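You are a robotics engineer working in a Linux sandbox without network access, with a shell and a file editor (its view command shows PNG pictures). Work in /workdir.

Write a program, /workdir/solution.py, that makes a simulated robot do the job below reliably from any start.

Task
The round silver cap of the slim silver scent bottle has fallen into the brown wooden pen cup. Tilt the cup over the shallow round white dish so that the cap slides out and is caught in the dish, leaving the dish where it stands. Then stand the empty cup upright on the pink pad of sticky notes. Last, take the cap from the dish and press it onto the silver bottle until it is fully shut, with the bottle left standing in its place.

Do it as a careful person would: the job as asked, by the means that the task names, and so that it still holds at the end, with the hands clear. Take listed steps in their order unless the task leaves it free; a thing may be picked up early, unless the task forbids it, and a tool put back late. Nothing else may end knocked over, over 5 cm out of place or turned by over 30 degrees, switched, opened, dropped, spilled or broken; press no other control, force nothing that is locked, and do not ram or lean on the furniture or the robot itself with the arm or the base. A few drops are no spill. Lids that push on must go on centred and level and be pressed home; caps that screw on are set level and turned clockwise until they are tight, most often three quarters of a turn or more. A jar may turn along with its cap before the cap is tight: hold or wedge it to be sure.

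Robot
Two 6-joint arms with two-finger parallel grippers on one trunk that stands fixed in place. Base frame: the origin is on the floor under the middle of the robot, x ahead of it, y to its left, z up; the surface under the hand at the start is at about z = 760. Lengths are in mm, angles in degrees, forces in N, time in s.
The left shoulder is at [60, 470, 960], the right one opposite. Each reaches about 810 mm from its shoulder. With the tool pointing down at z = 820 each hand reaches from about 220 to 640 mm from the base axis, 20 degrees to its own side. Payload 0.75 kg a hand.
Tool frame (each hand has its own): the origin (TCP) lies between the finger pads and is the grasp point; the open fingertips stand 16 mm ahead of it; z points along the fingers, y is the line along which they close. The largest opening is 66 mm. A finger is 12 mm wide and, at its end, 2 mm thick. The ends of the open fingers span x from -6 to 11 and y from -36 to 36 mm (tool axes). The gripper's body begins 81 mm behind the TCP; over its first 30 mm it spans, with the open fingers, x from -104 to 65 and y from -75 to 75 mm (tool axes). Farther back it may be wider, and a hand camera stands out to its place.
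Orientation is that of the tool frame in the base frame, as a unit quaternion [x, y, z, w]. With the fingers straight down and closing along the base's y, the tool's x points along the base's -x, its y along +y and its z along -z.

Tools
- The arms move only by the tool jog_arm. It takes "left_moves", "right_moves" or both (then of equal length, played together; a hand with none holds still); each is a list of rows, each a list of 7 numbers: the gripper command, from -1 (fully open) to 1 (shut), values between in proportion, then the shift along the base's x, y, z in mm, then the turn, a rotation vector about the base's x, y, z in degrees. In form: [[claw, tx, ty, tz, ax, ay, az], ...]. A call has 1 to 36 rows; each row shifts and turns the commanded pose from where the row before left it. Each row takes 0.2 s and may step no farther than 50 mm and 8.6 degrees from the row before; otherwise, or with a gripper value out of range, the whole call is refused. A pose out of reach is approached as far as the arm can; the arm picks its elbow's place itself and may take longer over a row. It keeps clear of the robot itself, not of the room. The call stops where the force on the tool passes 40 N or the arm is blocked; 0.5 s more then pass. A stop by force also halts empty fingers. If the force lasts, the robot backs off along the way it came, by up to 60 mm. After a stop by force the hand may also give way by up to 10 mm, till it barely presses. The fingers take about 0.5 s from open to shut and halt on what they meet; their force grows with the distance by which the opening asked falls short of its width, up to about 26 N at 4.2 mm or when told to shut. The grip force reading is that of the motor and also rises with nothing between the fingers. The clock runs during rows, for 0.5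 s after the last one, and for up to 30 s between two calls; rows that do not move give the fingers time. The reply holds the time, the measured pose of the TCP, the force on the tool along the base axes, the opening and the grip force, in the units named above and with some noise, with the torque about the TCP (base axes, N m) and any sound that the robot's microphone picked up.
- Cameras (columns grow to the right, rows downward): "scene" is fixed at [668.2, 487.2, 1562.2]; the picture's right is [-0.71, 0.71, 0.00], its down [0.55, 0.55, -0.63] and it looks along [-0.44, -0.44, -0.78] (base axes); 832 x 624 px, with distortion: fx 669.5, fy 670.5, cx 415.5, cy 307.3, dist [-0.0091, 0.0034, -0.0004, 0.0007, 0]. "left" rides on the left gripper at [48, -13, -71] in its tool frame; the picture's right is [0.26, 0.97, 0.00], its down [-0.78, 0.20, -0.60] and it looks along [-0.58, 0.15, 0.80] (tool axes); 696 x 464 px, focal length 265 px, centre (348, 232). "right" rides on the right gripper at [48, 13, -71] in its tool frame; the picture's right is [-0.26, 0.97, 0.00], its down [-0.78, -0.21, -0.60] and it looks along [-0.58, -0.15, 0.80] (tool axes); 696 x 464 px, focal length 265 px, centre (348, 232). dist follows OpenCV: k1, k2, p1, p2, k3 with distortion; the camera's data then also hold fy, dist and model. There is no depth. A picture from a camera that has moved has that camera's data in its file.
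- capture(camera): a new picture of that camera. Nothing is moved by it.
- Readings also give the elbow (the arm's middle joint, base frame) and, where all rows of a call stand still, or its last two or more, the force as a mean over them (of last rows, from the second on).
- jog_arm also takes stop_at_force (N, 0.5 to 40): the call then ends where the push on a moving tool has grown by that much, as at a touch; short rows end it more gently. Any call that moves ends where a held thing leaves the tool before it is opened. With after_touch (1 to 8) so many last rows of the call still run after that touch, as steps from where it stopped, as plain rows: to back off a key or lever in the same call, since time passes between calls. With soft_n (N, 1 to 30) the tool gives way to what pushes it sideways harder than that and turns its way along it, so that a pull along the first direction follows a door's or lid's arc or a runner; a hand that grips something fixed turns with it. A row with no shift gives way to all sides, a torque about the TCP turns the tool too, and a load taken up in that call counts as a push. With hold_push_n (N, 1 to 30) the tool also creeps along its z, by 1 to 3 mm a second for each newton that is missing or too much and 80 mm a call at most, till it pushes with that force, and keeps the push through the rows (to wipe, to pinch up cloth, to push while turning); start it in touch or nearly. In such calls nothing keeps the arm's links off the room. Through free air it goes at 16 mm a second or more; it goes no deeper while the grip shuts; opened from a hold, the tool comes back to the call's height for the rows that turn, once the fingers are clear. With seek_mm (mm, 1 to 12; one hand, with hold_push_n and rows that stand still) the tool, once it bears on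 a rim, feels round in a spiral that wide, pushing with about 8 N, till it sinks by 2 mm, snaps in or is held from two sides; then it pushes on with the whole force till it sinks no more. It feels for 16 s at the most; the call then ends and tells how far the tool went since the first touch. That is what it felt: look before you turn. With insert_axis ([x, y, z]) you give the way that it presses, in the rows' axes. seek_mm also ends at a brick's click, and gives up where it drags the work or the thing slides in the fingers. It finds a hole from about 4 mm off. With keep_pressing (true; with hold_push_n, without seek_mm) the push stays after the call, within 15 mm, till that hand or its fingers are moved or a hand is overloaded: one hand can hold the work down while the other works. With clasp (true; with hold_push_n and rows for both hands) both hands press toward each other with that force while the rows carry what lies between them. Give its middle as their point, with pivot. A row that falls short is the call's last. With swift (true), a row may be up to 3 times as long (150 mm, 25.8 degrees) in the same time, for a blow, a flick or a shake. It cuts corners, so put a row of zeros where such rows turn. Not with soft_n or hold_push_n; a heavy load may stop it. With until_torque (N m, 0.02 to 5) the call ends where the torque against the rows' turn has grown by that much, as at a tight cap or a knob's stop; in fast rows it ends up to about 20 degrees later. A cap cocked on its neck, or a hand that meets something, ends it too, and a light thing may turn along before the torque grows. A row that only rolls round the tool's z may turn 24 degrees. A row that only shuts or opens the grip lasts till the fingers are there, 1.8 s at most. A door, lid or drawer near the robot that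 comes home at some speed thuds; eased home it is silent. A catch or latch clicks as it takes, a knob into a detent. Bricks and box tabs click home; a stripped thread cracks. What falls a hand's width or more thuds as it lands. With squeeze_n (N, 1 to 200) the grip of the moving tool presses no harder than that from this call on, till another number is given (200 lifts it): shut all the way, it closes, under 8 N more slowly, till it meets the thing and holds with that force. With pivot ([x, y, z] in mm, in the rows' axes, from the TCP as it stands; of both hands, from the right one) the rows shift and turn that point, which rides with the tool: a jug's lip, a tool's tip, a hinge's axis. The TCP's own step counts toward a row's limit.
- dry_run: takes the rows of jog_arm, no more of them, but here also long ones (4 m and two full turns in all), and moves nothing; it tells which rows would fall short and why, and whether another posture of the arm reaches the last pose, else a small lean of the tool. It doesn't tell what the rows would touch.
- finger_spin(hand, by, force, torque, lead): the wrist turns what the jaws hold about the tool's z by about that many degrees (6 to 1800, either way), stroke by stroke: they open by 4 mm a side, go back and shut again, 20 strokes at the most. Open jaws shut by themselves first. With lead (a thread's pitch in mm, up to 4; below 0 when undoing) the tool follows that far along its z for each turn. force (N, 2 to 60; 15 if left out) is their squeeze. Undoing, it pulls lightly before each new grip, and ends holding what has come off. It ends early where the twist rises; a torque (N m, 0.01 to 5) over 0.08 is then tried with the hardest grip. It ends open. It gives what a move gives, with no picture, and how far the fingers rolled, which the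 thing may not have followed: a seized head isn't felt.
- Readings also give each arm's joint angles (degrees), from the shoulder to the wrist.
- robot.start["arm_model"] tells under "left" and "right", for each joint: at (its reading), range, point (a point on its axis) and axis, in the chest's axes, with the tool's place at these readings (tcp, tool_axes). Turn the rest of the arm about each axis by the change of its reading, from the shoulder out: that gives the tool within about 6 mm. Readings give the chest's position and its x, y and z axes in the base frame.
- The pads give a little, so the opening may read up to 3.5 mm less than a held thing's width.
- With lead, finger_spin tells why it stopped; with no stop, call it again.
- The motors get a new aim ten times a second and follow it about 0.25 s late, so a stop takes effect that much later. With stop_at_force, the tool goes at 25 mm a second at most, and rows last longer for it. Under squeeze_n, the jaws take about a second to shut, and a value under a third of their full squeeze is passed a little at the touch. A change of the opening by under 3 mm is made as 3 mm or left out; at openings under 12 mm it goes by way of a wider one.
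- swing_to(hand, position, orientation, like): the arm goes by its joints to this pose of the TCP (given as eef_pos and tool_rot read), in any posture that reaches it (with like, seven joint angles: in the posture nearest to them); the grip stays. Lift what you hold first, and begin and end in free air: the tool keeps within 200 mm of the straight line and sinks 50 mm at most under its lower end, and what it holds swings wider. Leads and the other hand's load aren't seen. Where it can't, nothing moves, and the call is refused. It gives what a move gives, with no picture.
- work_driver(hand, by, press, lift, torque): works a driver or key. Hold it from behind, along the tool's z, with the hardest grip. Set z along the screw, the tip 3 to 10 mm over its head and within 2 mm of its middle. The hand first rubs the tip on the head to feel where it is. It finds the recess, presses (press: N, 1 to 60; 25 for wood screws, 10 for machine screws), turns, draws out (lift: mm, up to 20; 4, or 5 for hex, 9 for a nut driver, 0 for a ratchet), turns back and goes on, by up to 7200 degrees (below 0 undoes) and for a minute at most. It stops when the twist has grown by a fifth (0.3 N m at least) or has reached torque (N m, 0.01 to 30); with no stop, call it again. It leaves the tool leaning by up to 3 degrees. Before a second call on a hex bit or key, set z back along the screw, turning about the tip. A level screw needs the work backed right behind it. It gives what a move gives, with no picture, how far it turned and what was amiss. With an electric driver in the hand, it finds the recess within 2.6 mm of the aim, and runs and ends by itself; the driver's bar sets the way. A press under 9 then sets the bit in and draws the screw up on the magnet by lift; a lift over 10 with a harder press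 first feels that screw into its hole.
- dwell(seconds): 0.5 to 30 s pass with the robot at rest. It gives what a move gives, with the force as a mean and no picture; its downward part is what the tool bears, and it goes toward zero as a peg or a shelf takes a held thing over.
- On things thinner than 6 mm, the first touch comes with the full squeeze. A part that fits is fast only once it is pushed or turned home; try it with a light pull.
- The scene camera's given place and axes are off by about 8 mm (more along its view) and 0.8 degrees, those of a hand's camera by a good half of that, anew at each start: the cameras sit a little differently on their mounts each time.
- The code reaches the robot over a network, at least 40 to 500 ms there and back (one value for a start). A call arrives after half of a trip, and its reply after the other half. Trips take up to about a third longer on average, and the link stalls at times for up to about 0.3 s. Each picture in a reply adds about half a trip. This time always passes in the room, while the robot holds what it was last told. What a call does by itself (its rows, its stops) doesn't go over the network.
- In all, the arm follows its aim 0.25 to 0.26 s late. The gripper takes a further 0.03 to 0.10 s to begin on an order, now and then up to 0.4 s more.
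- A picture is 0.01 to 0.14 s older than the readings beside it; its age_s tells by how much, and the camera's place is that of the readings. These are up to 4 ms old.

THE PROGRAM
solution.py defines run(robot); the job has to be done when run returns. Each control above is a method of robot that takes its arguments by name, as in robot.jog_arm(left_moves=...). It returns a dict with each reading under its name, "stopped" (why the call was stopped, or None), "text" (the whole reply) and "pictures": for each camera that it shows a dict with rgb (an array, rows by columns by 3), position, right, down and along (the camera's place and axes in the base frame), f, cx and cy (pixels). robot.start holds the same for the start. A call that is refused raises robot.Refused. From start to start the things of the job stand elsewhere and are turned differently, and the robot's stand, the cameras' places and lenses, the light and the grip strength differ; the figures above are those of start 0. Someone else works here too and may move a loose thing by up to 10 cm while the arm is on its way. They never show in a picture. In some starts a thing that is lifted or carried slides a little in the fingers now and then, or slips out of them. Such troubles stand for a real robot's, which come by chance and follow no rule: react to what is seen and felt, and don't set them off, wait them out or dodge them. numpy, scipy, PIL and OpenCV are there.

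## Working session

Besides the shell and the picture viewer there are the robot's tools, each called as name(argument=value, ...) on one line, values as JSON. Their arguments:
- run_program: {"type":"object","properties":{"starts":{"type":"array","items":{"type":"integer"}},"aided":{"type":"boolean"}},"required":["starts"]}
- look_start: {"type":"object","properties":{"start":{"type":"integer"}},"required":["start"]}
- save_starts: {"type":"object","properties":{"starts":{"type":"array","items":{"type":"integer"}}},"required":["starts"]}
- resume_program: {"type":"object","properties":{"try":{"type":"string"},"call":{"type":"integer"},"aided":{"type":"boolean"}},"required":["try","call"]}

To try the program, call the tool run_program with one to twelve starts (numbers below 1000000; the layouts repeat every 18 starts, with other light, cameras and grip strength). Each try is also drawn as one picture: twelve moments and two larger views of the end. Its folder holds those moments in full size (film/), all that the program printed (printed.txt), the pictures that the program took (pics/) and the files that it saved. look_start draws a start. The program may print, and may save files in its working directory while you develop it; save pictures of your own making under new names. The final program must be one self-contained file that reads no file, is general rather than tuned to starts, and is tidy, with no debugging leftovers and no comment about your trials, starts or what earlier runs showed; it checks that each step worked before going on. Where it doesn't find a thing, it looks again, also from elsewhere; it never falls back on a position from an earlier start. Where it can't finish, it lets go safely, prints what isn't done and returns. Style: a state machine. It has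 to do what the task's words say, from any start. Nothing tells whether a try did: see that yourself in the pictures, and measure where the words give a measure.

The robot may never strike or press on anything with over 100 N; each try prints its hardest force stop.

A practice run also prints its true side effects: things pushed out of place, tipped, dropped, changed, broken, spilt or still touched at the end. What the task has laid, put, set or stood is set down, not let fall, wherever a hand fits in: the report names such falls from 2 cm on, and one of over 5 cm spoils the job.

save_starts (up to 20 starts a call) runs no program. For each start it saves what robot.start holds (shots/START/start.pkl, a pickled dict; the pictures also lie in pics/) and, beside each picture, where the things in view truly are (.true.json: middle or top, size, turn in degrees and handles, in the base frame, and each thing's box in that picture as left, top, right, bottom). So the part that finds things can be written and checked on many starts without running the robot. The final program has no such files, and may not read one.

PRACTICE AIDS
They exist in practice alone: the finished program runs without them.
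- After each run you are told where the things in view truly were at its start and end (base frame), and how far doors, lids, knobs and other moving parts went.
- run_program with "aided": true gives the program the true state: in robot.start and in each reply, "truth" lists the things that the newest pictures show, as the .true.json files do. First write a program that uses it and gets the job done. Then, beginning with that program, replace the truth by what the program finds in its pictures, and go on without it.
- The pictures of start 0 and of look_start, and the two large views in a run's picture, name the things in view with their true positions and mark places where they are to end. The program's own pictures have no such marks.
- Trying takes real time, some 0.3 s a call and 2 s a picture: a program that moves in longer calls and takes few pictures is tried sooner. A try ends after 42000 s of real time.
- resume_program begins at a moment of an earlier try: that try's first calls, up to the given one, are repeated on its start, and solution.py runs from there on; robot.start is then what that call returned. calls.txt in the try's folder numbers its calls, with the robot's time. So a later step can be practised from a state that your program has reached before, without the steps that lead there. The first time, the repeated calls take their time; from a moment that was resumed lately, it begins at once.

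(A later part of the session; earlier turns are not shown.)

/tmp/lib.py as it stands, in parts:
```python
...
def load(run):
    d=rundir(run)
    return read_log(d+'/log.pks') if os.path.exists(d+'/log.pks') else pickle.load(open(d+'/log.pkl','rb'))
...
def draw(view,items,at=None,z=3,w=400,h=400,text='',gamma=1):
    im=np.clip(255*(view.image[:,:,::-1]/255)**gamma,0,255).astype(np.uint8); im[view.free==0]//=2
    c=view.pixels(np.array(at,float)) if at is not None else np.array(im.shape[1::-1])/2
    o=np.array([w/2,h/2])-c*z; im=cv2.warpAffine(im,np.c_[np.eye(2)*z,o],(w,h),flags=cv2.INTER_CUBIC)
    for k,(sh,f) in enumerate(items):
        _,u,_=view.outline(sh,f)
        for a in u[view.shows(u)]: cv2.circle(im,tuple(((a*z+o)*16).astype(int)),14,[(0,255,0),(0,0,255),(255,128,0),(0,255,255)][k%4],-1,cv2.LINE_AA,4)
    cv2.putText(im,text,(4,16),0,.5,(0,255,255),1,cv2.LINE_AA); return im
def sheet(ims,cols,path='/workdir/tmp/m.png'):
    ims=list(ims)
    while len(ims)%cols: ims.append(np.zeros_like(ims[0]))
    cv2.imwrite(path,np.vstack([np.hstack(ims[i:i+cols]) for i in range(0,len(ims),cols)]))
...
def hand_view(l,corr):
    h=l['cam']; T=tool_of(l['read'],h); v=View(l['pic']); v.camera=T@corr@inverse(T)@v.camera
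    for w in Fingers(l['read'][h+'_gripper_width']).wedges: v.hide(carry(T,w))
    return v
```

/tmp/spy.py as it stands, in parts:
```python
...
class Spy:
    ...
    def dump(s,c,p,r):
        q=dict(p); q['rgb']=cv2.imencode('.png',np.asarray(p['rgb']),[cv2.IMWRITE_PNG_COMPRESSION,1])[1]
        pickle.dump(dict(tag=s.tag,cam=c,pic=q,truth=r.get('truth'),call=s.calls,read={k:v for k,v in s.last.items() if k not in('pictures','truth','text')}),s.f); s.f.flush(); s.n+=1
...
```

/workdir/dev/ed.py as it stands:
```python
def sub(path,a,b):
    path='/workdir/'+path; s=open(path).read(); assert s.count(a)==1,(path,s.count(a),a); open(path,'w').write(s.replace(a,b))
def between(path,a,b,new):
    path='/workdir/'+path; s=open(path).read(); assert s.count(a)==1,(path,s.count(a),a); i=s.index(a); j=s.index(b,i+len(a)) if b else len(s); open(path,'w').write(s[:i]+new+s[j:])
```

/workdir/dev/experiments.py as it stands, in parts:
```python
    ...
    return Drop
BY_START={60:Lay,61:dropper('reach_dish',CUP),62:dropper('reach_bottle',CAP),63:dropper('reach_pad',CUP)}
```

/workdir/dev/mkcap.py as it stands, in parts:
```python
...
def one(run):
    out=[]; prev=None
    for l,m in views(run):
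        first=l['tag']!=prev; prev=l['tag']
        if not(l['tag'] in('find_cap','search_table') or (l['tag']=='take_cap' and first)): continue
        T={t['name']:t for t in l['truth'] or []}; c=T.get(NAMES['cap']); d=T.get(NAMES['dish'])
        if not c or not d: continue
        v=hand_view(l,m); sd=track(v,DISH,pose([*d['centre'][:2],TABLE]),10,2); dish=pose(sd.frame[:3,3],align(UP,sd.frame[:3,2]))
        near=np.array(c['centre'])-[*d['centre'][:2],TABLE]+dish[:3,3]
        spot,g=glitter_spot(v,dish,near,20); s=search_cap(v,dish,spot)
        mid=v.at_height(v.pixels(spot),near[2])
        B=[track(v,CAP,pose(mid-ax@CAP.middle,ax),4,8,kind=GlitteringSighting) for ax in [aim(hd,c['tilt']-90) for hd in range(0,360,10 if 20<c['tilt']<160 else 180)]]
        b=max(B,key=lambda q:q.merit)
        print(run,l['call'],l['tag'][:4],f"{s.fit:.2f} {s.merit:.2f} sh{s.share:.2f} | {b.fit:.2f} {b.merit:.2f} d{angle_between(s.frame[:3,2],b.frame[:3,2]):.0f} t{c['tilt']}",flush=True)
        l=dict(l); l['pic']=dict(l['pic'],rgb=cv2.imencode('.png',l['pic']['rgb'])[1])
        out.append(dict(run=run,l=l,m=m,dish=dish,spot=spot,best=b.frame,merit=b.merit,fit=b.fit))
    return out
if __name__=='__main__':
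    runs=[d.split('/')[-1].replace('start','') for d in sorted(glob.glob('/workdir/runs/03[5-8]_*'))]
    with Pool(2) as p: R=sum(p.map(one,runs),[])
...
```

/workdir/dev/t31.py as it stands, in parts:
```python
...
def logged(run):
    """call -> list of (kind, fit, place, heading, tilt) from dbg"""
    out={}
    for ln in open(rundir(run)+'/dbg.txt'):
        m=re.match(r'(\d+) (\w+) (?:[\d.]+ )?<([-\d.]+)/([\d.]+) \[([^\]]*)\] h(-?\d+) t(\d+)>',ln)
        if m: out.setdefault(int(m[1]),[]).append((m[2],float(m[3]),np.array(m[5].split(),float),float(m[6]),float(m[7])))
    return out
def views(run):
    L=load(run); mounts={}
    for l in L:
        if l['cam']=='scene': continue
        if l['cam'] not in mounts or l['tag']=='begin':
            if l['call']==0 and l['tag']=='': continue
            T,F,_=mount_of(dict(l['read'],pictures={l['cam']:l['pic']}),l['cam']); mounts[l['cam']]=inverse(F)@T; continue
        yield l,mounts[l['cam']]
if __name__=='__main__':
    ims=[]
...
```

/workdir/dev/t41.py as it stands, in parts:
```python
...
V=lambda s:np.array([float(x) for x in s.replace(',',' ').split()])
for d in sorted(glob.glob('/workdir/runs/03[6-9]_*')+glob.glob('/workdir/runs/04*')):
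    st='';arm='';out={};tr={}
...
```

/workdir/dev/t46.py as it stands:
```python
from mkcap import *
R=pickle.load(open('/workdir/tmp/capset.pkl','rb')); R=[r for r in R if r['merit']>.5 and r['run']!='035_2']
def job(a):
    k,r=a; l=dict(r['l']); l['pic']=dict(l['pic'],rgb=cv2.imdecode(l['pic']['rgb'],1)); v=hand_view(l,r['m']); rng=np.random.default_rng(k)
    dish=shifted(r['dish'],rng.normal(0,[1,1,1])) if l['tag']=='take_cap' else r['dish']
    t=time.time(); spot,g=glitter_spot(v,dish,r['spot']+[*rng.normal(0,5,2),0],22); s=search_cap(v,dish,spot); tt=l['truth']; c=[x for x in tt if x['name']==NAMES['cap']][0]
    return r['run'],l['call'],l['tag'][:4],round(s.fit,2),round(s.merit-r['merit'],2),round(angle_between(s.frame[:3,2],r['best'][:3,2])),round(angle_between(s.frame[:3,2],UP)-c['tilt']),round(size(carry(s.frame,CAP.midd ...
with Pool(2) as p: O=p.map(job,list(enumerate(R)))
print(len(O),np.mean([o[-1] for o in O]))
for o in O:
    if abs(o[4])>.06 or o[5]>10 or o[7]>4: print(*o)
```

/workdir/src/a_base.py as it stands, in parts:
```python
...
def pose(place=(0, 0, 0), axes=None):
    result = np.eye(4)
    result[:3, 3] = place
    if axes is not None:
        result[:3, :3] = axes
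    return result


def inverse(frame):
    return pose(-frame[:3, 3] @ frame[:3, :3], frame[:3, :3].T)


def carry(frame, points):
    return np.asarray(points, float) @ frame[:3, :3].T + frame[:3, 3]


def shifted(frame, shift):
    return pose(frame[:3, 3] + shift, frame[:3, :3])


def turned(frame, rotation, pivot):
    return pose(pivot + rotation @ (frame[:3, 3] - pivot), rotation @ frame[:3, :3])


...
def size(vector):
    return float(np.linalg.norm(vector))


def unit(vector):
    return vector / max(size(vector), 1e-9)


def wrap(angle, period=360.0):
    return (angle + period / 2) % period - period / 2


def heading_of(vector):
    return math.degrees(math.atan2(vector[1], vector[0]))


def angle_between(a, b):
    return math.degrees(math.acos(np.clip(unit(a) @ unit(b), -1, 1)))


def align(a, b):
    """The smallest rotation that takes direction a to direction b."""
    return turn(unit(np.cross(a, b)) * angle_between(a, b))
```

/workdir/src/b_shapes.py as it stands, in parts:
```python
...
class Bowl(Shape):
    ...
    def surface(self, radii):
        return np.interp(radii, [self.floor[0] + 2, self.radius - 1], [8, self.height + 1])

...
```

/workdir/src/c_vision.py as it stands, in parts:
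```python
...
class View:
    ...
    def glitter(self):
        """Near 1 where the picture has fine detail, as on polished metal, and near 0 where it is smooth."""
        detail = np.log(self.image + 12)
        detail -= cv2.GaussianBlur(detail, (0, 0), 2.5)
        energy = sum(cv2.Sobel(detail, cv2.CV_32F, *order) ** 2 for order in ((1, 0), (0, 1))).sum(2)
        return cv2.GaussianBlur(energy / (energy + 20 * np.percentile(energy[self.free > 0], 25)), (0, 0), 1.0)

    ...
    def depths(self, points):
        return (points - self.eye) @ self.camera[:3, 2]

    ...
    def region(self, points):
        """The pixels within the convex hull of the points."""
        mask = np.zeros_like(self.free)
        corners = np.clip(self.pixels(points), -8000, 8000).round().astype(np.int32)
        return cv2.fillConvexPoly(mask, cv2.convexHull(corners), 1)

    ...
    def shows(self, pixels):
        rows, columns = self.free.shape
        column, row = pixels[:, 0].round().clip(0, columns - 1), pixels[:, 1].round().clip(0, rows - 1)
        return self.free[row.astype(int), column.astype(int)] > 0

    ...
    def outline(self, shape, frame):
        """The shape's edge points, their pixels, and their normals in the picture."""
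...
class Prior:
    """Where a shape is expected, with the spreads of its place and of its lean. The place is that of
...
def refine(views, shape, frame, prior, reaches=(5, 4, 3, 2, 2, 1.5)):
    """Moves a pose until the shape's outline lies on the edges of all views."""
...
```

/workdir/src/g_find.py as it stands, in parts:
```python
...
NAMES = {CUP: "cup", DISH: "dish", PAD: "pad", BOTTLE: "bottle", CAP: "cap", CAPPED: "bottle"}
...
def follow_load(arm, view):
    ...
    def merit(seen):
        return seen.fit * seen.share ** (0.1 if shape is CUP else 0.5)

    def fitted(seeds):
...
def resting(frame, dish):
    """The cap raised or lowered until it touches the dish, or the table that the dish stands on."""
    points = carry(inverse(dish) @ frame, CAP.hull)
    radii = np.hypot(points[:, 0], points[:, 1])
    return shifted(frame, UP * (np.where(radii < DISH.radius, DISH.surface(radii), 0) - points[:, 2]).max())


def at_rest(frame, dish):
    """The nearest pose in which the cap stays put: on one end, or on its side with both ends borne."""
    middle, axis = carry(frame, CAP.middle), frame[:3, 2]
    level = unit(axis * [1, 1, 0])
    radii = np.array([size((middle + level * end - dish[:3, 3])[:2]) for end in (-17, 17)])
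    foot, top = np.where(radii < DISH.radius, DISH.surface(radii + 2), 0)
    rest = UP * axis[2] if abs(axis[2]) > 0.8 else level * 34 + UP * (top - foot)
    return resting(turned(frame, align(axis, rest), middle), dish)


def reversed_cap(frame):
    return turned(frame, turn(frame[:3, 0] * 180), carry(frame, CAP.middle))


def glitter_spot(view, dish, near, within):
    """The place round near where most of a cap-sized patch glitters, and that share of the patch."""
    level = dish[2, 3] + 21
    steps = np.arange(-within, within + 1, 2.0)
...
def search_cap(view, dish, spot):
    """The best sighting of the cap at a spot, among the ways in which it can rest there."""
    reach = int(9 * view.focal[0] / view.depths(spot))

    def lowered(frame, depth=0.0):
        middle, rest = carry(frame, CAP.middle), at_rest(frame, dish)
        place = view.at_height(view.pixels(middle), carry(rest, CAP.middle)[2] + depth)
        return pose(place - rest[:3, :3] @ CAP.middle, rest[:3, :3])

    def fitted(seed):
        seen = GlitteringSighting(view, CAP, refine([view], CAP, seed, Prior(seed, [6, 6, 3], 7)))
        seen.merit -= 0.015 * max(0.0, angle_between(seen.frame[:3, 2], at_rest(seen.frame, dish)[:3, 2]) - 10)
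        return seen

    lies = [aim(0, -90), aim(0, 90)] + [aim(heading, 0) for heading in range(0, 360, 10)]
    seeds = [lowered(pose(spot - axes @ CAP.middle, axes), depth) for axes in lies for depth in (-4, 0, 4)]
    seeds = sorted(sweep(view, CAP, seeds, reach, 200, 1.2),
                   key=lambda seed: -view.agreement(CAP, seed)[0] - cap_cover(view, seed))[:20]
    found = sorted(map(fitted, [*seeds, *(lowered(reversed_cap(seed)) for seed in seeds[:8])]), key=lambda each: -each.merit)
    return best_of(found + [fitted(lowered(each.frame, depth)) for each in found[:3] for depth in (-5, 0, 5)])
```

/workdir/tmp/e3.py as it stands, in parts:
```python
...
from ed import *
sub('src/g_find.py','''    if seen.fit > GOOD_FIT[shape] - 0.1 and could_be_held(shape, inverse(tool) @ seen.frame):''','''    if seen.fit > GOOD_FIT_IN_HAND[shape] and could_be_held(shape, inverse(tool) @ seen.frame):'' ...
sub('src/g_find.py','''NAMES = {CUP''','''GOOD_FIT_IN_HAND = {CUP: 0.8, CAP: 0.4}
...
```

View /workdir/tmp/m.png

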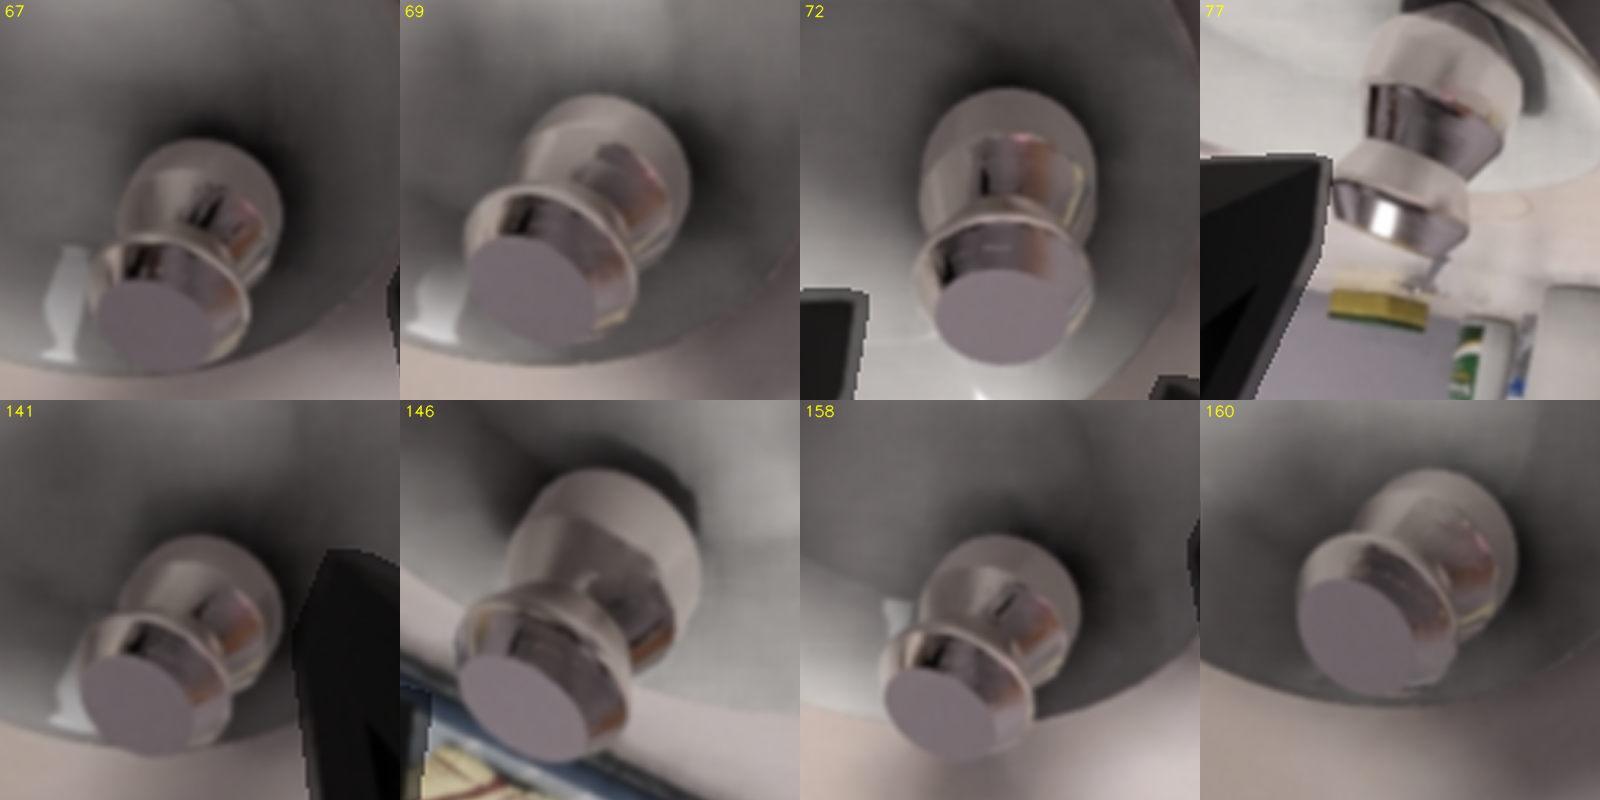

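```bash
cd /workdir/dev; cp -r ../src ../old/src6; cat > e1.py <<'E'
from ed import *
sub('src/g_find.py','''    """The nearest pose in which the cap stays put: on one end, or on its side with both ends borne."""''','''    """The nearest pose in which the cap stays put: on one end, where it may lean, or on its side with both ends borne."""''')
sub('src/g_find.py','''    rest = UP * axis[2] if abs(axis[2]) > 0.8 else level * 34 + UP * (top - foot)
''','''    rest = UP * axis[2] + level * min(size(axis[:2]), 0.3) if abs(axis[2]) > 0.8 else level * 34 + UP * (top - foot)
''')
sub('src/g_find.py','''    lies = [aim(0, -90), aim(0, 90)] + [aim(heading, 0) for heading in range(0, 360, 10)]
''','''    lies = [aim(0, -90), aim(0, 90)] + [aim(heading, 0) for heading in range(0, 360, 10)]
    lies += [aim(heading, pitch) for heading in range(0, 360, 45) for pitch in (-75, 75)]
''')
E
python3 e1.py; sed -i "s/runs\/03\[5-8\]_\*/runs\/04[01]_*/; s/capset.pkl/capset2.pkl/; s/10 if 20<c\['tilt'\]<160 else 180/10 if 20<c['tilt']<160 else 30/" mkcap.py; time python3 mkcap.py; time python3 t46.py
```

```text
041_23 69 find 0.52 1.44 sh1.00 | 0.53 1.44 d0 t90
040_60 172 find 0.56 1.40 sh1.00 | 0.56 1.41 d0 t90
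041_23 72 take 0.40 1.50 sh1.00 | 0.37 1.48 d2 t90
040_60 175 take 0.68 1.63 sh1.00 | 0.66 1.60 d2 t90
041_25 66 find 0.95 1.51 sh1.00 | 0.95 1.51 d0 t180
041_25 69 take 1.01 1.53 sh1.00 | 1.01 1.52 d0 t180
041_41 143 find 0.63 1.54 sh1.00 | 0.61 1.52 d1 t90
041_25 102 find 0.70 1.62 sh0.90 | 0.70 1.62 d0 t91
041_41 146 take 0.67 1.62 sh1.00 | 0.67 1.62 d0 t90
041_25 104 find 0.74 1.75 sh1.00 | 0.74 1.75 d0 t91
041_50 70 find 0.85 1.56 sh1.00 | 0.85 1.56 d0 t114
041_25 107 take 0.47 1.52 sh1.00 | 0.46 1.51 d1 t91
041_50 73 take 0.90 1.64 sh1.00 | 0.90 1.64 d0 t114
041_62 67 find 0.79 1.59 sh1.00 | 0.77 1.43 d173 t167
041_50 101 find 0.78 1.55 sh1.00 | 0.78 1.55 d0 t91
041_62 69 find 0.71 1.41 sh1.00 | 0.85 1.41 d174 t167
041_62 72 take 0.95 1.50 sh1.00 | 0.95 1.50 d0 t167
041_50 104 take 0.75 1.67 sh1.00 | 0.75 1.66 d0 t91
041_62 102 find 0.48 0.14 sh0.07 | 0.00 0.00 d91 t180
041_62 104 find 0.26 0.09 sh0.09 | 0.00 0.00 d162 t180
041_62 108 sear 0.84 0.68 sh0.42 | 0.37 0.29 d151 t180
041_62 110 sear 0.90 1.25 sh0.98 | 0.90 1.25 d0 t180
041_62 113 take 0.90 1.65 sh1.00 | 0.90 1.65 d0 t180
041_62 141 find 0.85 1.64 sh1.00 | 0.90 1.59 d174 t161
041_62 146 take 0.68 1.50 sh1.00 | 0.93 1.76 d11 t161
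041_62 158 find 0.83 1.58 sh1.00 | 0.83 1.58 d0 t161
041_62 160 find 0.90 1.35 sh1.00 | 0.90 1.35 d0 t161
041_62 163 take 0.90 1.43 sh1.00 | 0.91 1.45 d0 t161
041_62 171 find 0.84 1.59 sh1.00 | 0.84 1.58 d0 t161
041_62 173 find 0.91 1.38 sh1.00 | 0.90 1.38 d0 t161
041_62 176 take 0.90 1.44 sh1.00 | 0.90 1.45 d0 t161
041_62 188 find 0.77 1.55 sh1.00 | 0.79 1.51 d172 t161
041_62 190 find 0.90 1.38 sh1.00 | 0.90 1.37 d0 t161
041_62 193 take 0.56 0.85 sh1.00 | 0.58 0.79 d165 t161
041_62 199 find 0.80 1.54 sh1.00 | 0.80 1.56 d0 t161
041_62 201 find 0.91 1.39 sh1.00 | 0.91 1.38 d0 t161
041_62 204 take 0.94 1.48 sh1.00 | 0.94 1.48 d0 t161
041_62 217 find 0.81 1.55 sh1.00 | 0.81 1.55 d0 t161
041_62 219 find 0.88 1.37 sh1.00 | 0.88 1.37 d0 t161
041_62 222 take 0.89 1.42 sh1.00 | 0.89 1.43 d0 t161
041_62 231 find 0.83 1.54 sh1.00 | 0.83 1.54 d0 t161
041_62 233 find 0.86 1.32 sh1.00 | 0.86 1.32 d0 t161
041_62 236 take 0.80 1.45 sh1.00 | 0.95 1.46 d174 t161
041_62 242 find 0.86 1.62 sh1.00 | 0.86 1.61 d0 t161
041_62 244 find 0.92 1.44 sh1.00 | 0.92 1.43 d0 t161
041_62 247 take 1.00 1.56 sh1.00 | 1.00 1.57 d0 t161
041_62 258 find 0.78 1.56 sh1.00 | 0.81 1.53 d171 t161
041_62 260 find 0.90 1.38 sh1.00 | 0.90 1.38 d0 t161
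67 0.8029850746268654
036_2 73 take 0.32 -0.23 89 87 57 0.8
036_2 116 find 0.5 0.05 82 76 12 0.8
036_2 178 find 0.76 0.05 169 -167 7 0.8
036_2 224 take 0.5 0.14 3 0 3 0.8
037_12 73 take 0.37 -0.13 45 47 15 0.8
038_27 67 take 0.65 0.3 10 -2 1 0.8
038_31 67 take 0.66 0.3 159 1 5 0.8
038_33 104 take 0.27 0.04 159 6 6 0.8
038_34 87 find 0.69 0.18 121 -89 8 0.8
real	1m18.672s
user	1m46.073s
sys	0m0.477s

real	0m30.667s
user	0m56.647s
sys	0m0.462s
```

```bash
cd /workdir/dev; cat > t54.py <<'E'
from mkcap import *
R=pickle.load(open('/workdir/tmp/capset.pkl','rb'))+pickle.load(open('/workdir/tmp/capset2.pkl','rb')); R=[r for r in R if r['merit']>.9 and r['run']!='035_2']
def mk(w):
  def cap_cover(view, frame):
    rings = carry(frame, CAP.hull).reshape(len(CAP.profile), -1, 3)
    inside = np.max([view.region(np.vstack(pair)) for pair in zip(rings, rings[1:])], 0) * view.free > 0
    gain = 2 * view.glitter - 1
    if w is not None and (view.eye-frame[:3,3])@frame[:3,2]<0:
        foot=view.region(rings[0])>0
        gain=np.where(foot,w(gain),gain)
    return float(gain[inside].sum() * (view.depths(rings[3]).mean() / view.focal[0]) ** 2 / 760)
  return cap_cover
def job(a):
    k,r=a; l=dict(r['l']); l['pic']=dict(l['pic'],rgb=cv2.imdecode(l['pic']['rgb'],1)); v=hand_view(l,r['m']); rng=np.random.default_rng(k)
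    dish=shifted(r['dish'],rng.normal(0,[1,1,1])) if l['tag']=='take_cap' else r['dish']
    spot,g=glitter_spot(v,dish,r['spot']+[*rng.normal(0,5,2),0],22); c=[x for x in l['truth'] if x['name']==NAMES['cap']][0]; out=[]
    for w in (None,lambda g:np.maximum(g,0),lambda g:.3+0*g,lambda g:np.maximum(g,.4)):
        S.cap_cover=mk(w); s=S.search_cap(v,dish,spot)
        out.append((round(s.fit,2),round(s.merit,2),round(angle_between(s.frame[:3,2],UP)-c['tilt']),round(angle_between(s.frame[:3,2],r['best'][:3,2]))))
    return r['run'],l['call'],l['tag'][:4],c['tilt'],out
with Pool(2) as p: O=p.map(job,list(enumerate(R)))
print(len(O),[sum(abs(o[4][j][2])>14 or (o[4][j][3]>25) for o in O) for j in range(4)])
for o in O:
    if any(abs(x[2])>14 or x[3]>25 for x in o[4]): print(*o)
E
time python3 t54.py
```

```text
111 [12, 7, 7, 6]
036_2 73 take 90 [(0.32, 0.74, 87, 89), (0.32, 0.74, 87, 89), (0.37, 0.74, 76, 83), (0.32, 0.74, 87, 89)]
036_2 116 find 90 [(0.5, 1.36, 76, 82), (0.5, 1.36, 76, 82), (0.54, 1.31, 0, 0), (0.5, 1.36, 76, 82)]
036_2 178 find 180 [(0.76, 1.37, -167, 169), (0.85, 1.39, -2, 1), (0.76, 1.36, -167, 169), (0.85, 1.42, -2, 1)]
037_12 73 take 114 [(0.37, 1.28, 47, 45), (0.37, 1.28, 47, 45), (0.27, 1.21, -49, 177), (0.37, 1.28, 47, 45)]
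038_31 67 take 89 [(0.66, 1.25, 1, 159), (0.66, 1.25, 1, 159), (0.66, 1.23, 1, 159), (0.66, 1.25, 1, 159)]
038_33 104 take 91 [(0.27, 1.07, 6, 159), (0.27, 1.07, 6, 159), (0.27, 1.07, 6, 159), (0.27, 1.07, 6, 159)]
038_34 87 find 105 [(0.69, 1.44, -89, 121), (0.69, 1.44, -89, 121), (0.69, 1.44, -89, 121), (0.69, 1.44, -89, 121)]
041_62 67 find 167 [(0.79, 1.58, -149, 173), (0.79, 1.58, -149, 173), (0.79, 1.58, -149, 173), (0.77, 1.61, -2, 0)]
041_62 69 find 167 [(0.71, 1.41, -151, 174), (0.85, 1.53, -2, 0), (0.85, 1.56, -2, 0), (0.85, 1.62, -2, 0)]
041_62 141 find 161 [(0.85, 1.64, -139, 174), (0.9, 1.69, -2, 0), (0.9, 1.67, -2, 0), (0.9, 1.75, -2, 0)]
041_62 188 find 161 [(0.77, 1.55, -138, 172), (0.79, 1.57, -2, 0), (0.79, 1.56, -2, 0), (0.79, 1.63, -2, 0)]
041_62 258 find 161 [(0.77, 1.56, -138, 171), (0.81, 1.61, -2, 0), (0.81, 1.6, -2, 0), (0.81, 1.67, -2, 0)]
real	3m16.969s
user	6m28.213s
sys	0m0.711s
```

```bash
cd /workdir/dev; cat > e2.py <<'E'
from ed import *
between('src/g_find.py','def cap_cover(view, frame):','class GlitteringSighting','''def cap_cover(view, frame):
    """The glitter that the cap's silhouette takes in, less the smooth ground; near 1 at best. Its flat foot is smooth."""
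    rings = carry(frame, CAP.hull).reshape(len(CAP.profile), -1, 3)
    inside = np.max([view.region(np.vstack(pair)) for pair in zip(rings, rings[1:])], 0) * view.free > 0
    gains = 2 * view.glitter[inside] - 1
    if carry(inverse(frame), view.eye)[2] < 0:
        gains = np.where(view.region(rings[0])[inside], np.maximum(gains, 0.4), gains)
    return float(gains.sum() * (view.depths(rings[3]).mean() / view.focal[0]) ** 2 / 760)


''')
E
python3 e2.py; cat > t55.py <<'E'
from mkcap import *
R=pickle.load(open('/workdir/tmp/capset.pkl','rb'))+pickle.load(open('/workdir/tmp/capset2.pkl','rb'))
W={('036_2',116),('037_12',73),('038_31',67),('038_33',104),('038_34',87),('041_62',67),('041_62',141),('036_2',73)}
ims=[]
for r in R:
    if (r['run'],r['l']['call']) not in W: continue
    l=dict(r['l']); l['pic']=dict(l['pic'],rgb=cv2.imdecode(l['pic']['rgb'],1)); v=hand_view(l,r['m']); dish=r['dish']
    s=search_cap(v,dish,r['spot']); c=carry(s.frame,CAP.middle); out=c-dish[:3,3]
    print(r['run'],l['call'],'r',round(size(out[:2])),'lean',round(angle_between(s.frame[:3,2],UP)),'top end vs outward',round(wrap(heading_of(s.frame[:3,2]*np.sign(s.frame[2,2]))-heading_of(out))),s.fit,s.merit)
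    ims.append(draw(v,[(CAP,s.frame),(CAP,r['best'])],c,v.depths(c)/265*6,400,400,f"{r['run']} {l['call']}"))
sheet(ims,4)
E
python3 t55.py
```

```text
036_2 73 r 25 lean 99 top end vs outward 69 0.6247810896973569 1.023175825285197
036_2 116 r 5 lean 166 top end vs outward -113 0.5002833637710266 1.3570581858334356
037_12 73 r 27 lean 158 top end vs outward 18 0.40646033379454327 1.347542420032352
038_31 67 r 22 lean 90 top end vs outward 87 0.6568924101807334 1.2534501217098974
038_33 104 r 13 lean 91 top end vs outward -23 0.4629901992713447 1.2860457424332778
038_34 87 r 17 lean 12 top end vs outward -26 0.6831791406846285 1.4290390738607117
041_62 67 r 20 lean 165 top end vs outward -179 0.7719248533052508 1.6158276859402743
041_62 141 r 21 lean 159 top end vs outward -162 0.9044071113889905 1.7525900365764668
```

View /workdir/tmp/m.png

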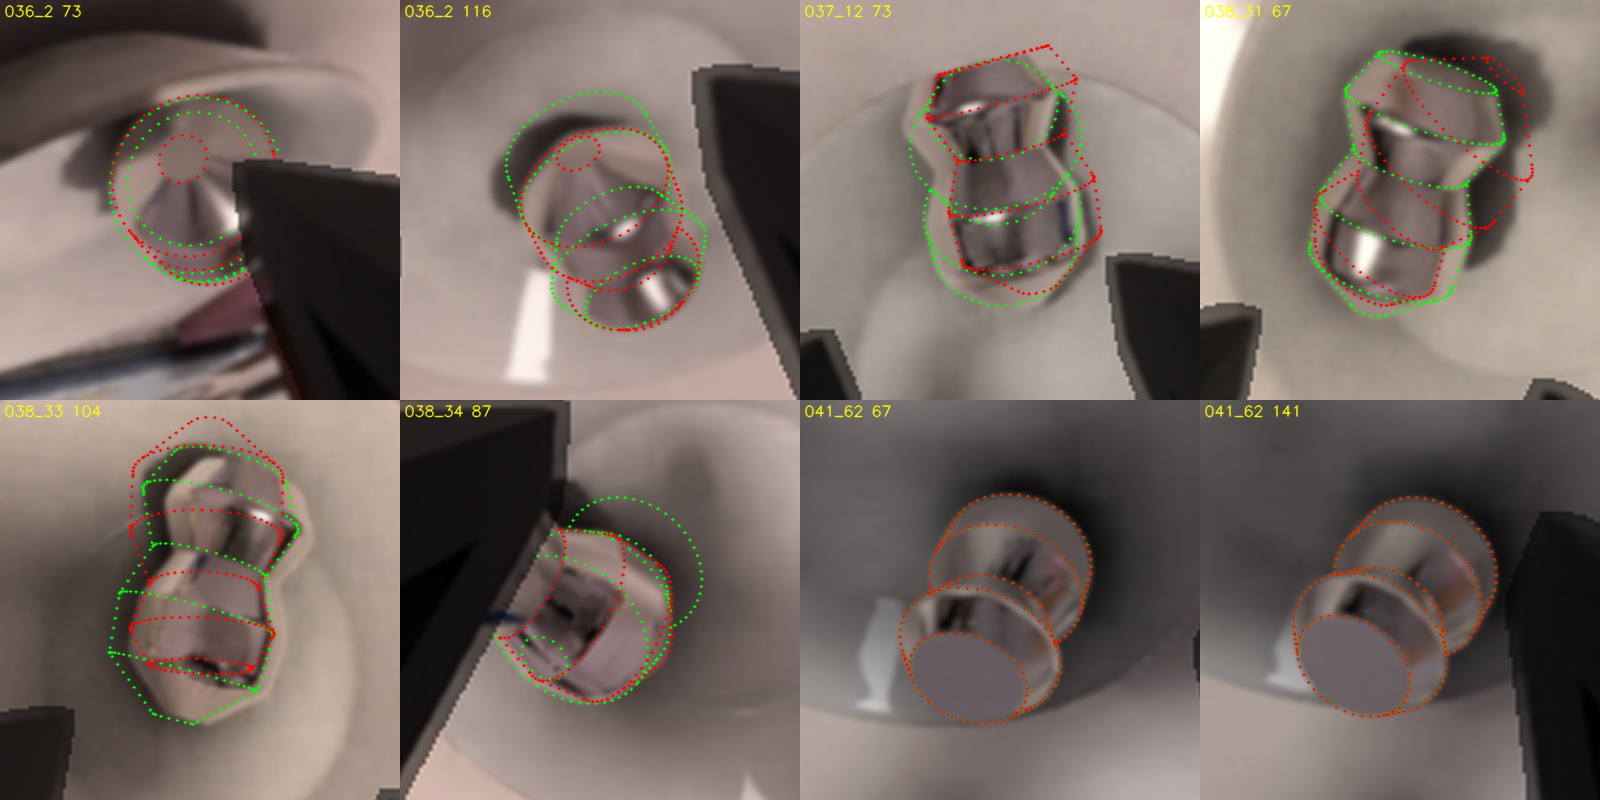

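```bash
cd /workdir/dev; cat > e3.py <<'E'
from ed import *
between('src/g_find.py','def at_rest(frame, dish):','def reversed_cap','''def at_rest(frame, dish):
    """The nearest pose in which the cap stays put: on its side with both ends borne,
    or on one end, leaning inwards if it stands on the dish's slope."""
    middle, axis = carry(frame, CAP.middle), frame[:3, 2]
    inward = (dish[:3, 3] - middle) * [1, 1, 0]
    if abs(axis[2]) > 0.8:
        most = np.interp(size(inward), [8, 18, DISH.radius, DISH.radius + 1], [0, 0.4, 0.4, 0])
        rest = axis[2] * (UP + unit(inward) * np.clip(axis @ unit(inward) / axis[2], 0, most))
    else:
        level = unit(axis * [1, 1, 0])
        radii = np.array([size(level * end - inward) for end in (-17, 17)])
        foot, top = np.where(radii < DISH.radius, DISH.surface(radii + 2), 0)
        rest = level * 34 + UP * (top - foot)
    return resting(turned(frame, align(axis, rest), middle), dish)


''')
sub('src/g_find.py','''    lies = [aim(0, -90), aim(0, 90)] + [aim(heading, 0) for heading in range(0, 360, 10)]
    lies += [aim(heading, pitch) for heading in range(0, 360, 45) for pitch in (-75, 75)]
''','''    lies = [aim(heading, 0) for heading in range(0, 360, 10)]
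    lies += [aim(heading_of(dish[:3, 3] - spot), pitch) for pitch in (-90, -73, 90, 107)]
''')
E
python3 e3.py; cat > t54.py <<'E'
from mkcap import *
R=pickle.load(open('/workdir/tmp/capset.pkl','rb'))+pickle.load(open('/workdir/tmp/capset2.pkl','rb')); R=[r for r in R if r['merit']>.9 and r['run']!='035_2']
def job(a):
    k,r=a; l=dict(r['l']); l['pic']=dict(l['pic'],rgb=cv2.imdecode(l['pic']['rgb'],1)); v=hand_view(l,r['m']); rng=np.random.default_rng(k)
    dish=shifted(r['dish'],rng.normal(0,[1,1,1])) if l['tag']=='take_cap' else r['dish']
    spot,g=glitter_spot(v,dish,r['spot']+[*rng.normal(0,5,2),0],22); c=[x for x in l['truth'] if x['name']==NAMES['cap']][0]
    s=S.search_cap(v,dish,spot)
    return r['run'],l['call'],l['tag'][:4],c['tilt'],round(s.fit,2),round(s.merit,2),round(angle_between(s.frame[:3,2],UP)-c['tilt']),round(angle_between(s.frame[:3,2],r['best'][:3,2]))
with Pool(2) as p: O=p.map(job,list(enumerate(R)))
print(len(O))
for o in O:
    if abs(o[6])>12 or o[7]>25: print(*o)
E
time python3 t54.py
```

```text
111
036_2 73 take 90 0.32 0.74 88 89
036_2 116 find 90 0.5 1.34 86 91
037_12 73 take 114 0.26 1.2 -47 174
038_31 67 take 89 0.66 1.26 1 159
038_33 104 take 91 0.27 1.07 6 159
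038_34 87 find 105 0.6 1.31 -86 94
041_62 176 take 161 0.67 1.27 -141 172
real	0m49.609s
user	1m36.986s
sys	0m0.674s
```

```bash
cd /workdir/dev; cat > e4.py <<'E'
from ed import *
sub('src/g_find.py','''        seen.merit -= 0.015 * max(0.0, angle_between(seen.frame[:3, 2], at_rest(seen.frame, dish)[:3, 2]) - 10)
''','''        unrest = angle_between(seen.frame[:3, 2], at_rest(seen.frame, dish)[:3, 2])
        seen.merit -= 0.015 * max(0.0, unrest - 10) + 0.07 * (abs(seen.frame[2, 2]) > 0.8)
''')
E
python3 e4.py; python3 t54.py; cat > t56.py <<'E'
from t31 import *
for run in ('41_62','41_25','41_50','41_41'):
  lg=logged(run); o=[]
  for l,m in views(run):
    e=[x for x in lg.get(l['call'],[]) if x[0]=='load']
    if e and 15<l['read'][l['cam']+'_gripper_width']<40:
        v=hand_view(l,m); _,fit,p,h,t=e[0]; f=pose(p,aim(h,t-90)); f=refine([v],CAP,f,Prior(f,1,1),(1.5,1.5)); _,u,_=v.outline(CAP,f)
        o.append(f"{l['call']}:{fit:.2f} n{v.shows(u).sum()}/{len(u)} c{cap_cover(v,f):.2f}")
  print(run,*o,sep=' | ')
E
python3 t56.py; cat t52.py
```

```text
111
036_2 73 take 90 0.32 0.67 88 89
037_12 73 take 114 0.26 1.2 -47 174
038_31 67 take 89 0.66 1.26 1 159
038_33 104 take 91 0.27 1.07 6 159
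038_34 87 find 105 0.6 1.24 -86 94
041_62 163 take 161 0.29 1.04 -83 104
041_62 176 take 161 0.67 1.2 -141 172
41_62 | 90:0.87 n165/207 c0.53 | 123:0.83 n121/189 c0.80 | 126:0.89 n76/127 c0.53 | 133:0.76 n73/127 c0.44 | 136:0.71 n75/127 c0.39
41_25 | 79:0.94 n101/143 c0.51 | 90:0.91 n102/143 c0.50 | 93:0.89 n101/143 c0.45 | 95:0.80 n102/143 c0.44 | 117:0.66 n157/209 c0.87 | 121:0.65 n160/211 c0.66 | 128:0.63 n158/207 c0.67 | 137:0.66 n155/207 c0.64 | 144:0.66 n156/207 c0.64 | 154:0.71 n139/188 c0.63
41_50 | 88:0.71 n132/179 c0.82 | 90:0.89 n129/177 c0.72 | 94:0.87 n129/177 c0.71 | 96:0.98 n131/177 c0.71 | 119:0.81 n157/207 c0.80 | 123:0.76 n160/207 c0.65 | 131:0.83 n157/207 c0.66 | 137:0.82 n157/207 c0.66 | 141:0.77 n158/207 c0.66 | 155:0.65 n158/207 c0.71
41_41 | 170:0.82 n155/211 c0.74 | 174:0.82 n156/209 c0.61 | 176:0.82 n154/211 c0.59 | 181:0.77 n158/211 c0.56 | 190:0.78 n155/211 c0.53 | 198:0.77 n157/211 c0.57 | 209:0.69 n154/211 c0.63 | 211:0.76 n159/211 c0.56 | 220:0.75 n155/211 c0.56 | 226:0.76 n155/211 c0.56 | 237:0.73 n153/209 c0.63 | 239:0.77 n156/211 c0.55 | 248:0.74 n160/209 c0.54 | 253:0.75 n159/209 c0.58 | 263:0.73 n158/209 c0.64 | 265:0.76 n158/209 c0.54 | 273:0.75 n159/209 c0.56 | 279:0.78 n159/209 c0.59 | 289:0.65 n159/209 c0.59
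from t31 import *
import h
class A: pass
ims=[]
for run,calls in(('39_41',(28,43,53,69,79,95,103,123,133)),('35_8',(25,27,32))):
  first=None
  for l,m in views(run):
    if l['call'] in calls:
        v=hand_view(l,m); T=tool_of(l['read'],l['cam']); t=time.time(); c=[x for x in l['truth'] if x['name']==NAMES['cup']]
        a=A(); a.tool=T; a.opening=l['read'][l['cam']+'_gripper_width']; ax=aim(0,33); a.load=Load(CUP,inverse(pose(UP*34-ax@[3,0,4],ax)),1.3); a.held=T@a.load.frame
        try: follow_load(a,v)
        except Setback as e: print(e)
        f=inverse(a.load.frame); W=T@a.load.frame
        print(run,l['call'],round(time.time()-t,1),'true tilt',c and c[0]['tilt'],'est',round(angle_between(W[:3,2],UP)),np.round(v.agreement(CUP,W),2),carry(f,[3,0,6]),round(math.degrees(math.atan2(-f[2,2],-f[2,0]))))
        ims.append(draw(v,[(CUP,W)],None,.65,452,302,gamma=.5))
sheet(ims,4)
```

```bash
cd /workdir/dev; cat > e5.py <<'E'
from ed import *
sub('src/g_find.py','''        return seen.fit * seen.share ** (0.1 if shape is CUP else 0.5)
''','''        in_sight = seen.share * len(view.outline(shape, seen.frame)[0])
        return seen.fit * (seen.share ** 0.1 if shape is CUP else math.sqrt(in_sight / 200))
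''')
E
python3 e5.py; python3 sm.py 41_41 | cut -c1-900; cat > t57.py <<'E'
from t31 import *
ims=[]
for run,calls in(('41_41',(25,30,35,41,44)),('41_61',(31,36)),('41_63',(50,59)),('40_60',(28,29,30,31,32,33))):
  lg=logged(run)
  for l,m in views(run):
    e=[x for x in lg.get(l['call'],[]) if x[0]=='load']
    if l['call'] in calls and e:
        v=hand_view(l,m); c=[x for x in l['truth'] if x['name']==NAMES['cup']]
        v.free[:]=1
        ims.append(draw(v,[],None,.65,452,302,f"{run} {l['call']} t{c and c[0]['tilt']} w{l['read'][l['cam']+'_gripper_width']}",gamma=.5))
sheet(ims,3)
E
python3 t57.py
```

```text
041_start41: [l e95. s9 p31] TAKE_CUP@10 (cup1.00 load1.25) [l e71. s4 p-6] SLID16/49@30 (load0.65) !!Setback in reach_dish: the cup is not made out in the fingers. RECOVER@30 [l e71. s4 p-6] SLID28/61@35 (load0.91) [l e72. s1 p82] (load0.98) [r e81. s3 p41] MOVED['cup'] [r e77. s3 p41] TAKE_CUP@56 (cup1.12 load1.19) [r e115. s4 p-17] (load1.32) POUR@72 SLID5/2@87 (load1.26) g0.97 [r e89. s1 p43] SLID7/92@91 (load1.27) [r e93. s-1 p35] (load1.00) [l e111. s8 p35] TAKE_CUP@110 (cup0.94 load1.11) [l e100. s11 p36] (load1.30) STAND_CUP@126 (load1.12 pad0.48 stood1.26) FIND_CAP@138 [r e93. s42 p85] (dish0.85 cap0.61) [r e84. s3 p88] TAKE_CAP@145 (cap0.67 load0.82) [r e125. s49 p1] (load0.82 bottle0.37) POST_WATCHER@176 [l e63. s12 p40] (post0.52) (load0.77 bottle0.84) HOOK_CAP@182 (load0.69 bottle0.65 cross0.41) hk0.4 [ 3. 5. 119.] t16 b0 (load0.76 bottle0.76 cross0.46) HOOK_CAP@212 (load0.7
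```

View /workdir/tmp/m.png

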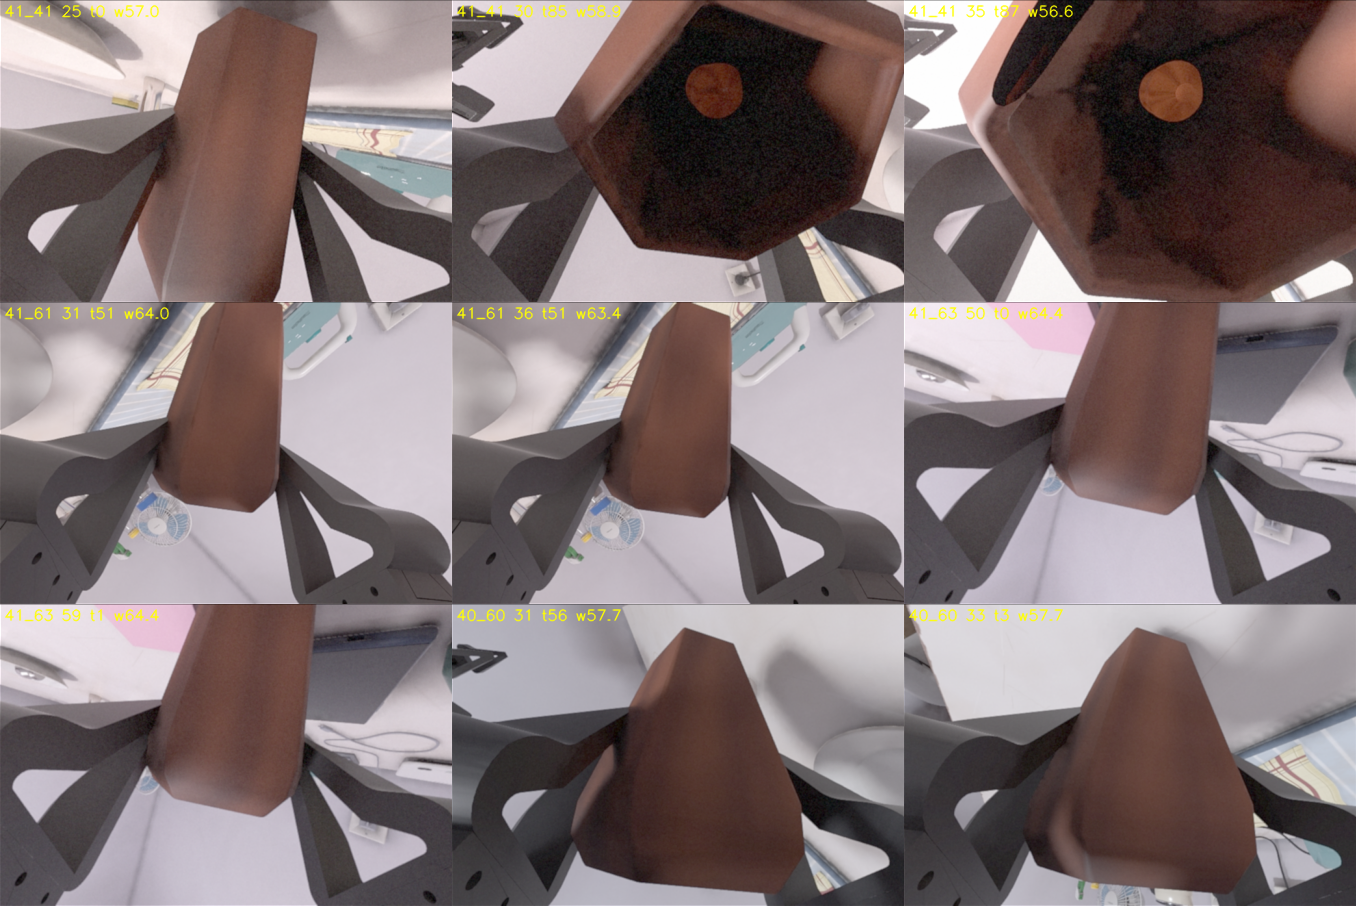

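```bash
cd /workdir/dev; cat > mkcup.py <<'E'
from t31 import *
from multiprocessing import Pool
def one(run):
    out=[]; lg=logged(run); prev=None
    for l,m in views(run):
        e=[x for x in lg.get(l['call'],[]) if x[0]=='load']
        c=[x for x in l['truth'] or [] if x['name']==NAMES['cup']]
        if e and l['read'][l['cam']+'_gripper_width']>45 and l['tag'] not in ('take_cap','reach_bottle') and c:
            l=dict(l); l['pic']=dict(l['pic'],rgb=cv2.imencode('.png',l['pic']['rgb'])[1])
            out.append(dict(run=run,l=l,m=m,e=e[0],true=c[0]))
    return out
if __name__=='__main__':
    runs=[d.split('/')[-1].replace('start','') for d in sorted(glob.glob('/workdir/runs/03[5-9]_*')+glob.glob('/workdir/runs/04*'))]
    with Pool(2) as p: R=sum(p.map(one,runs),[])
    pickle.dump(R,open('/workdir/tmp/cupset.pkl','wb')); print(len(R))
E
python3 mkcup.py; cat > t58.py <<'E'
from t31 import *
R=pickle.load(open('/workdir/tmp/cupset.pkl','rb'))
def patch(view):
    red, green, blue = cv2.split(cv2.GaussianBlur(view.image, (0, 0), 1.5) + 1)
    brown = ((red > 1.35 * green) & (blue < 1.1 * green)).astype(np.uint8)
    outlines = cv2.findContours(cv2.morphologyEx(brown,cv2.MORPH_OPEN,np.ones((5,5),np.uint8)), cv2.RETR_EXTERNAL, cv2.CHAIN_APPROX_SIMPLE)[0]
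    return cv2.drawContours(np.zeros_like(brown), sorted(outlines, key=cv2.contourArea)[-1:], -1, 1, -1)
ims=[]; O=[]
for r in R:
    l=dict(r['l']); l['pic']=dict(l['pic'],rgb=cv2.imdecode(l['pic']['rgb'],1)); v=hand_view(l,r['m']); _,fit,p,h,t=r['e']
    P=patch(v); free=v.free|P
    best=0
    for roll in range(0,60,10):
        f=pose(p,aim(h,t-90,roll)); s=v.region(carry(f,CUP.hull))&free; best=max(best,(s&P).sum()/max(1,(s|P).sum()))
    O.append(best)
    if best<.8 and abs(t-r['true']['tilt'])<10 and len(ims)<20 and r['run']!='041_63':
        v.free=P|0; ims.append(draw(v,[],None,.46,320,214,f"{r['run']} {l['call']} {best:.2f} f{fit}",gamma=.5))
print(np.percentile(O,[0,5,10,25,50,90]),len(ims)); sheet(ims,5)
E
python3 t58.py
```

```text
309
[0.   0.3  0.53 0.68 0.81 0.94] 20
```

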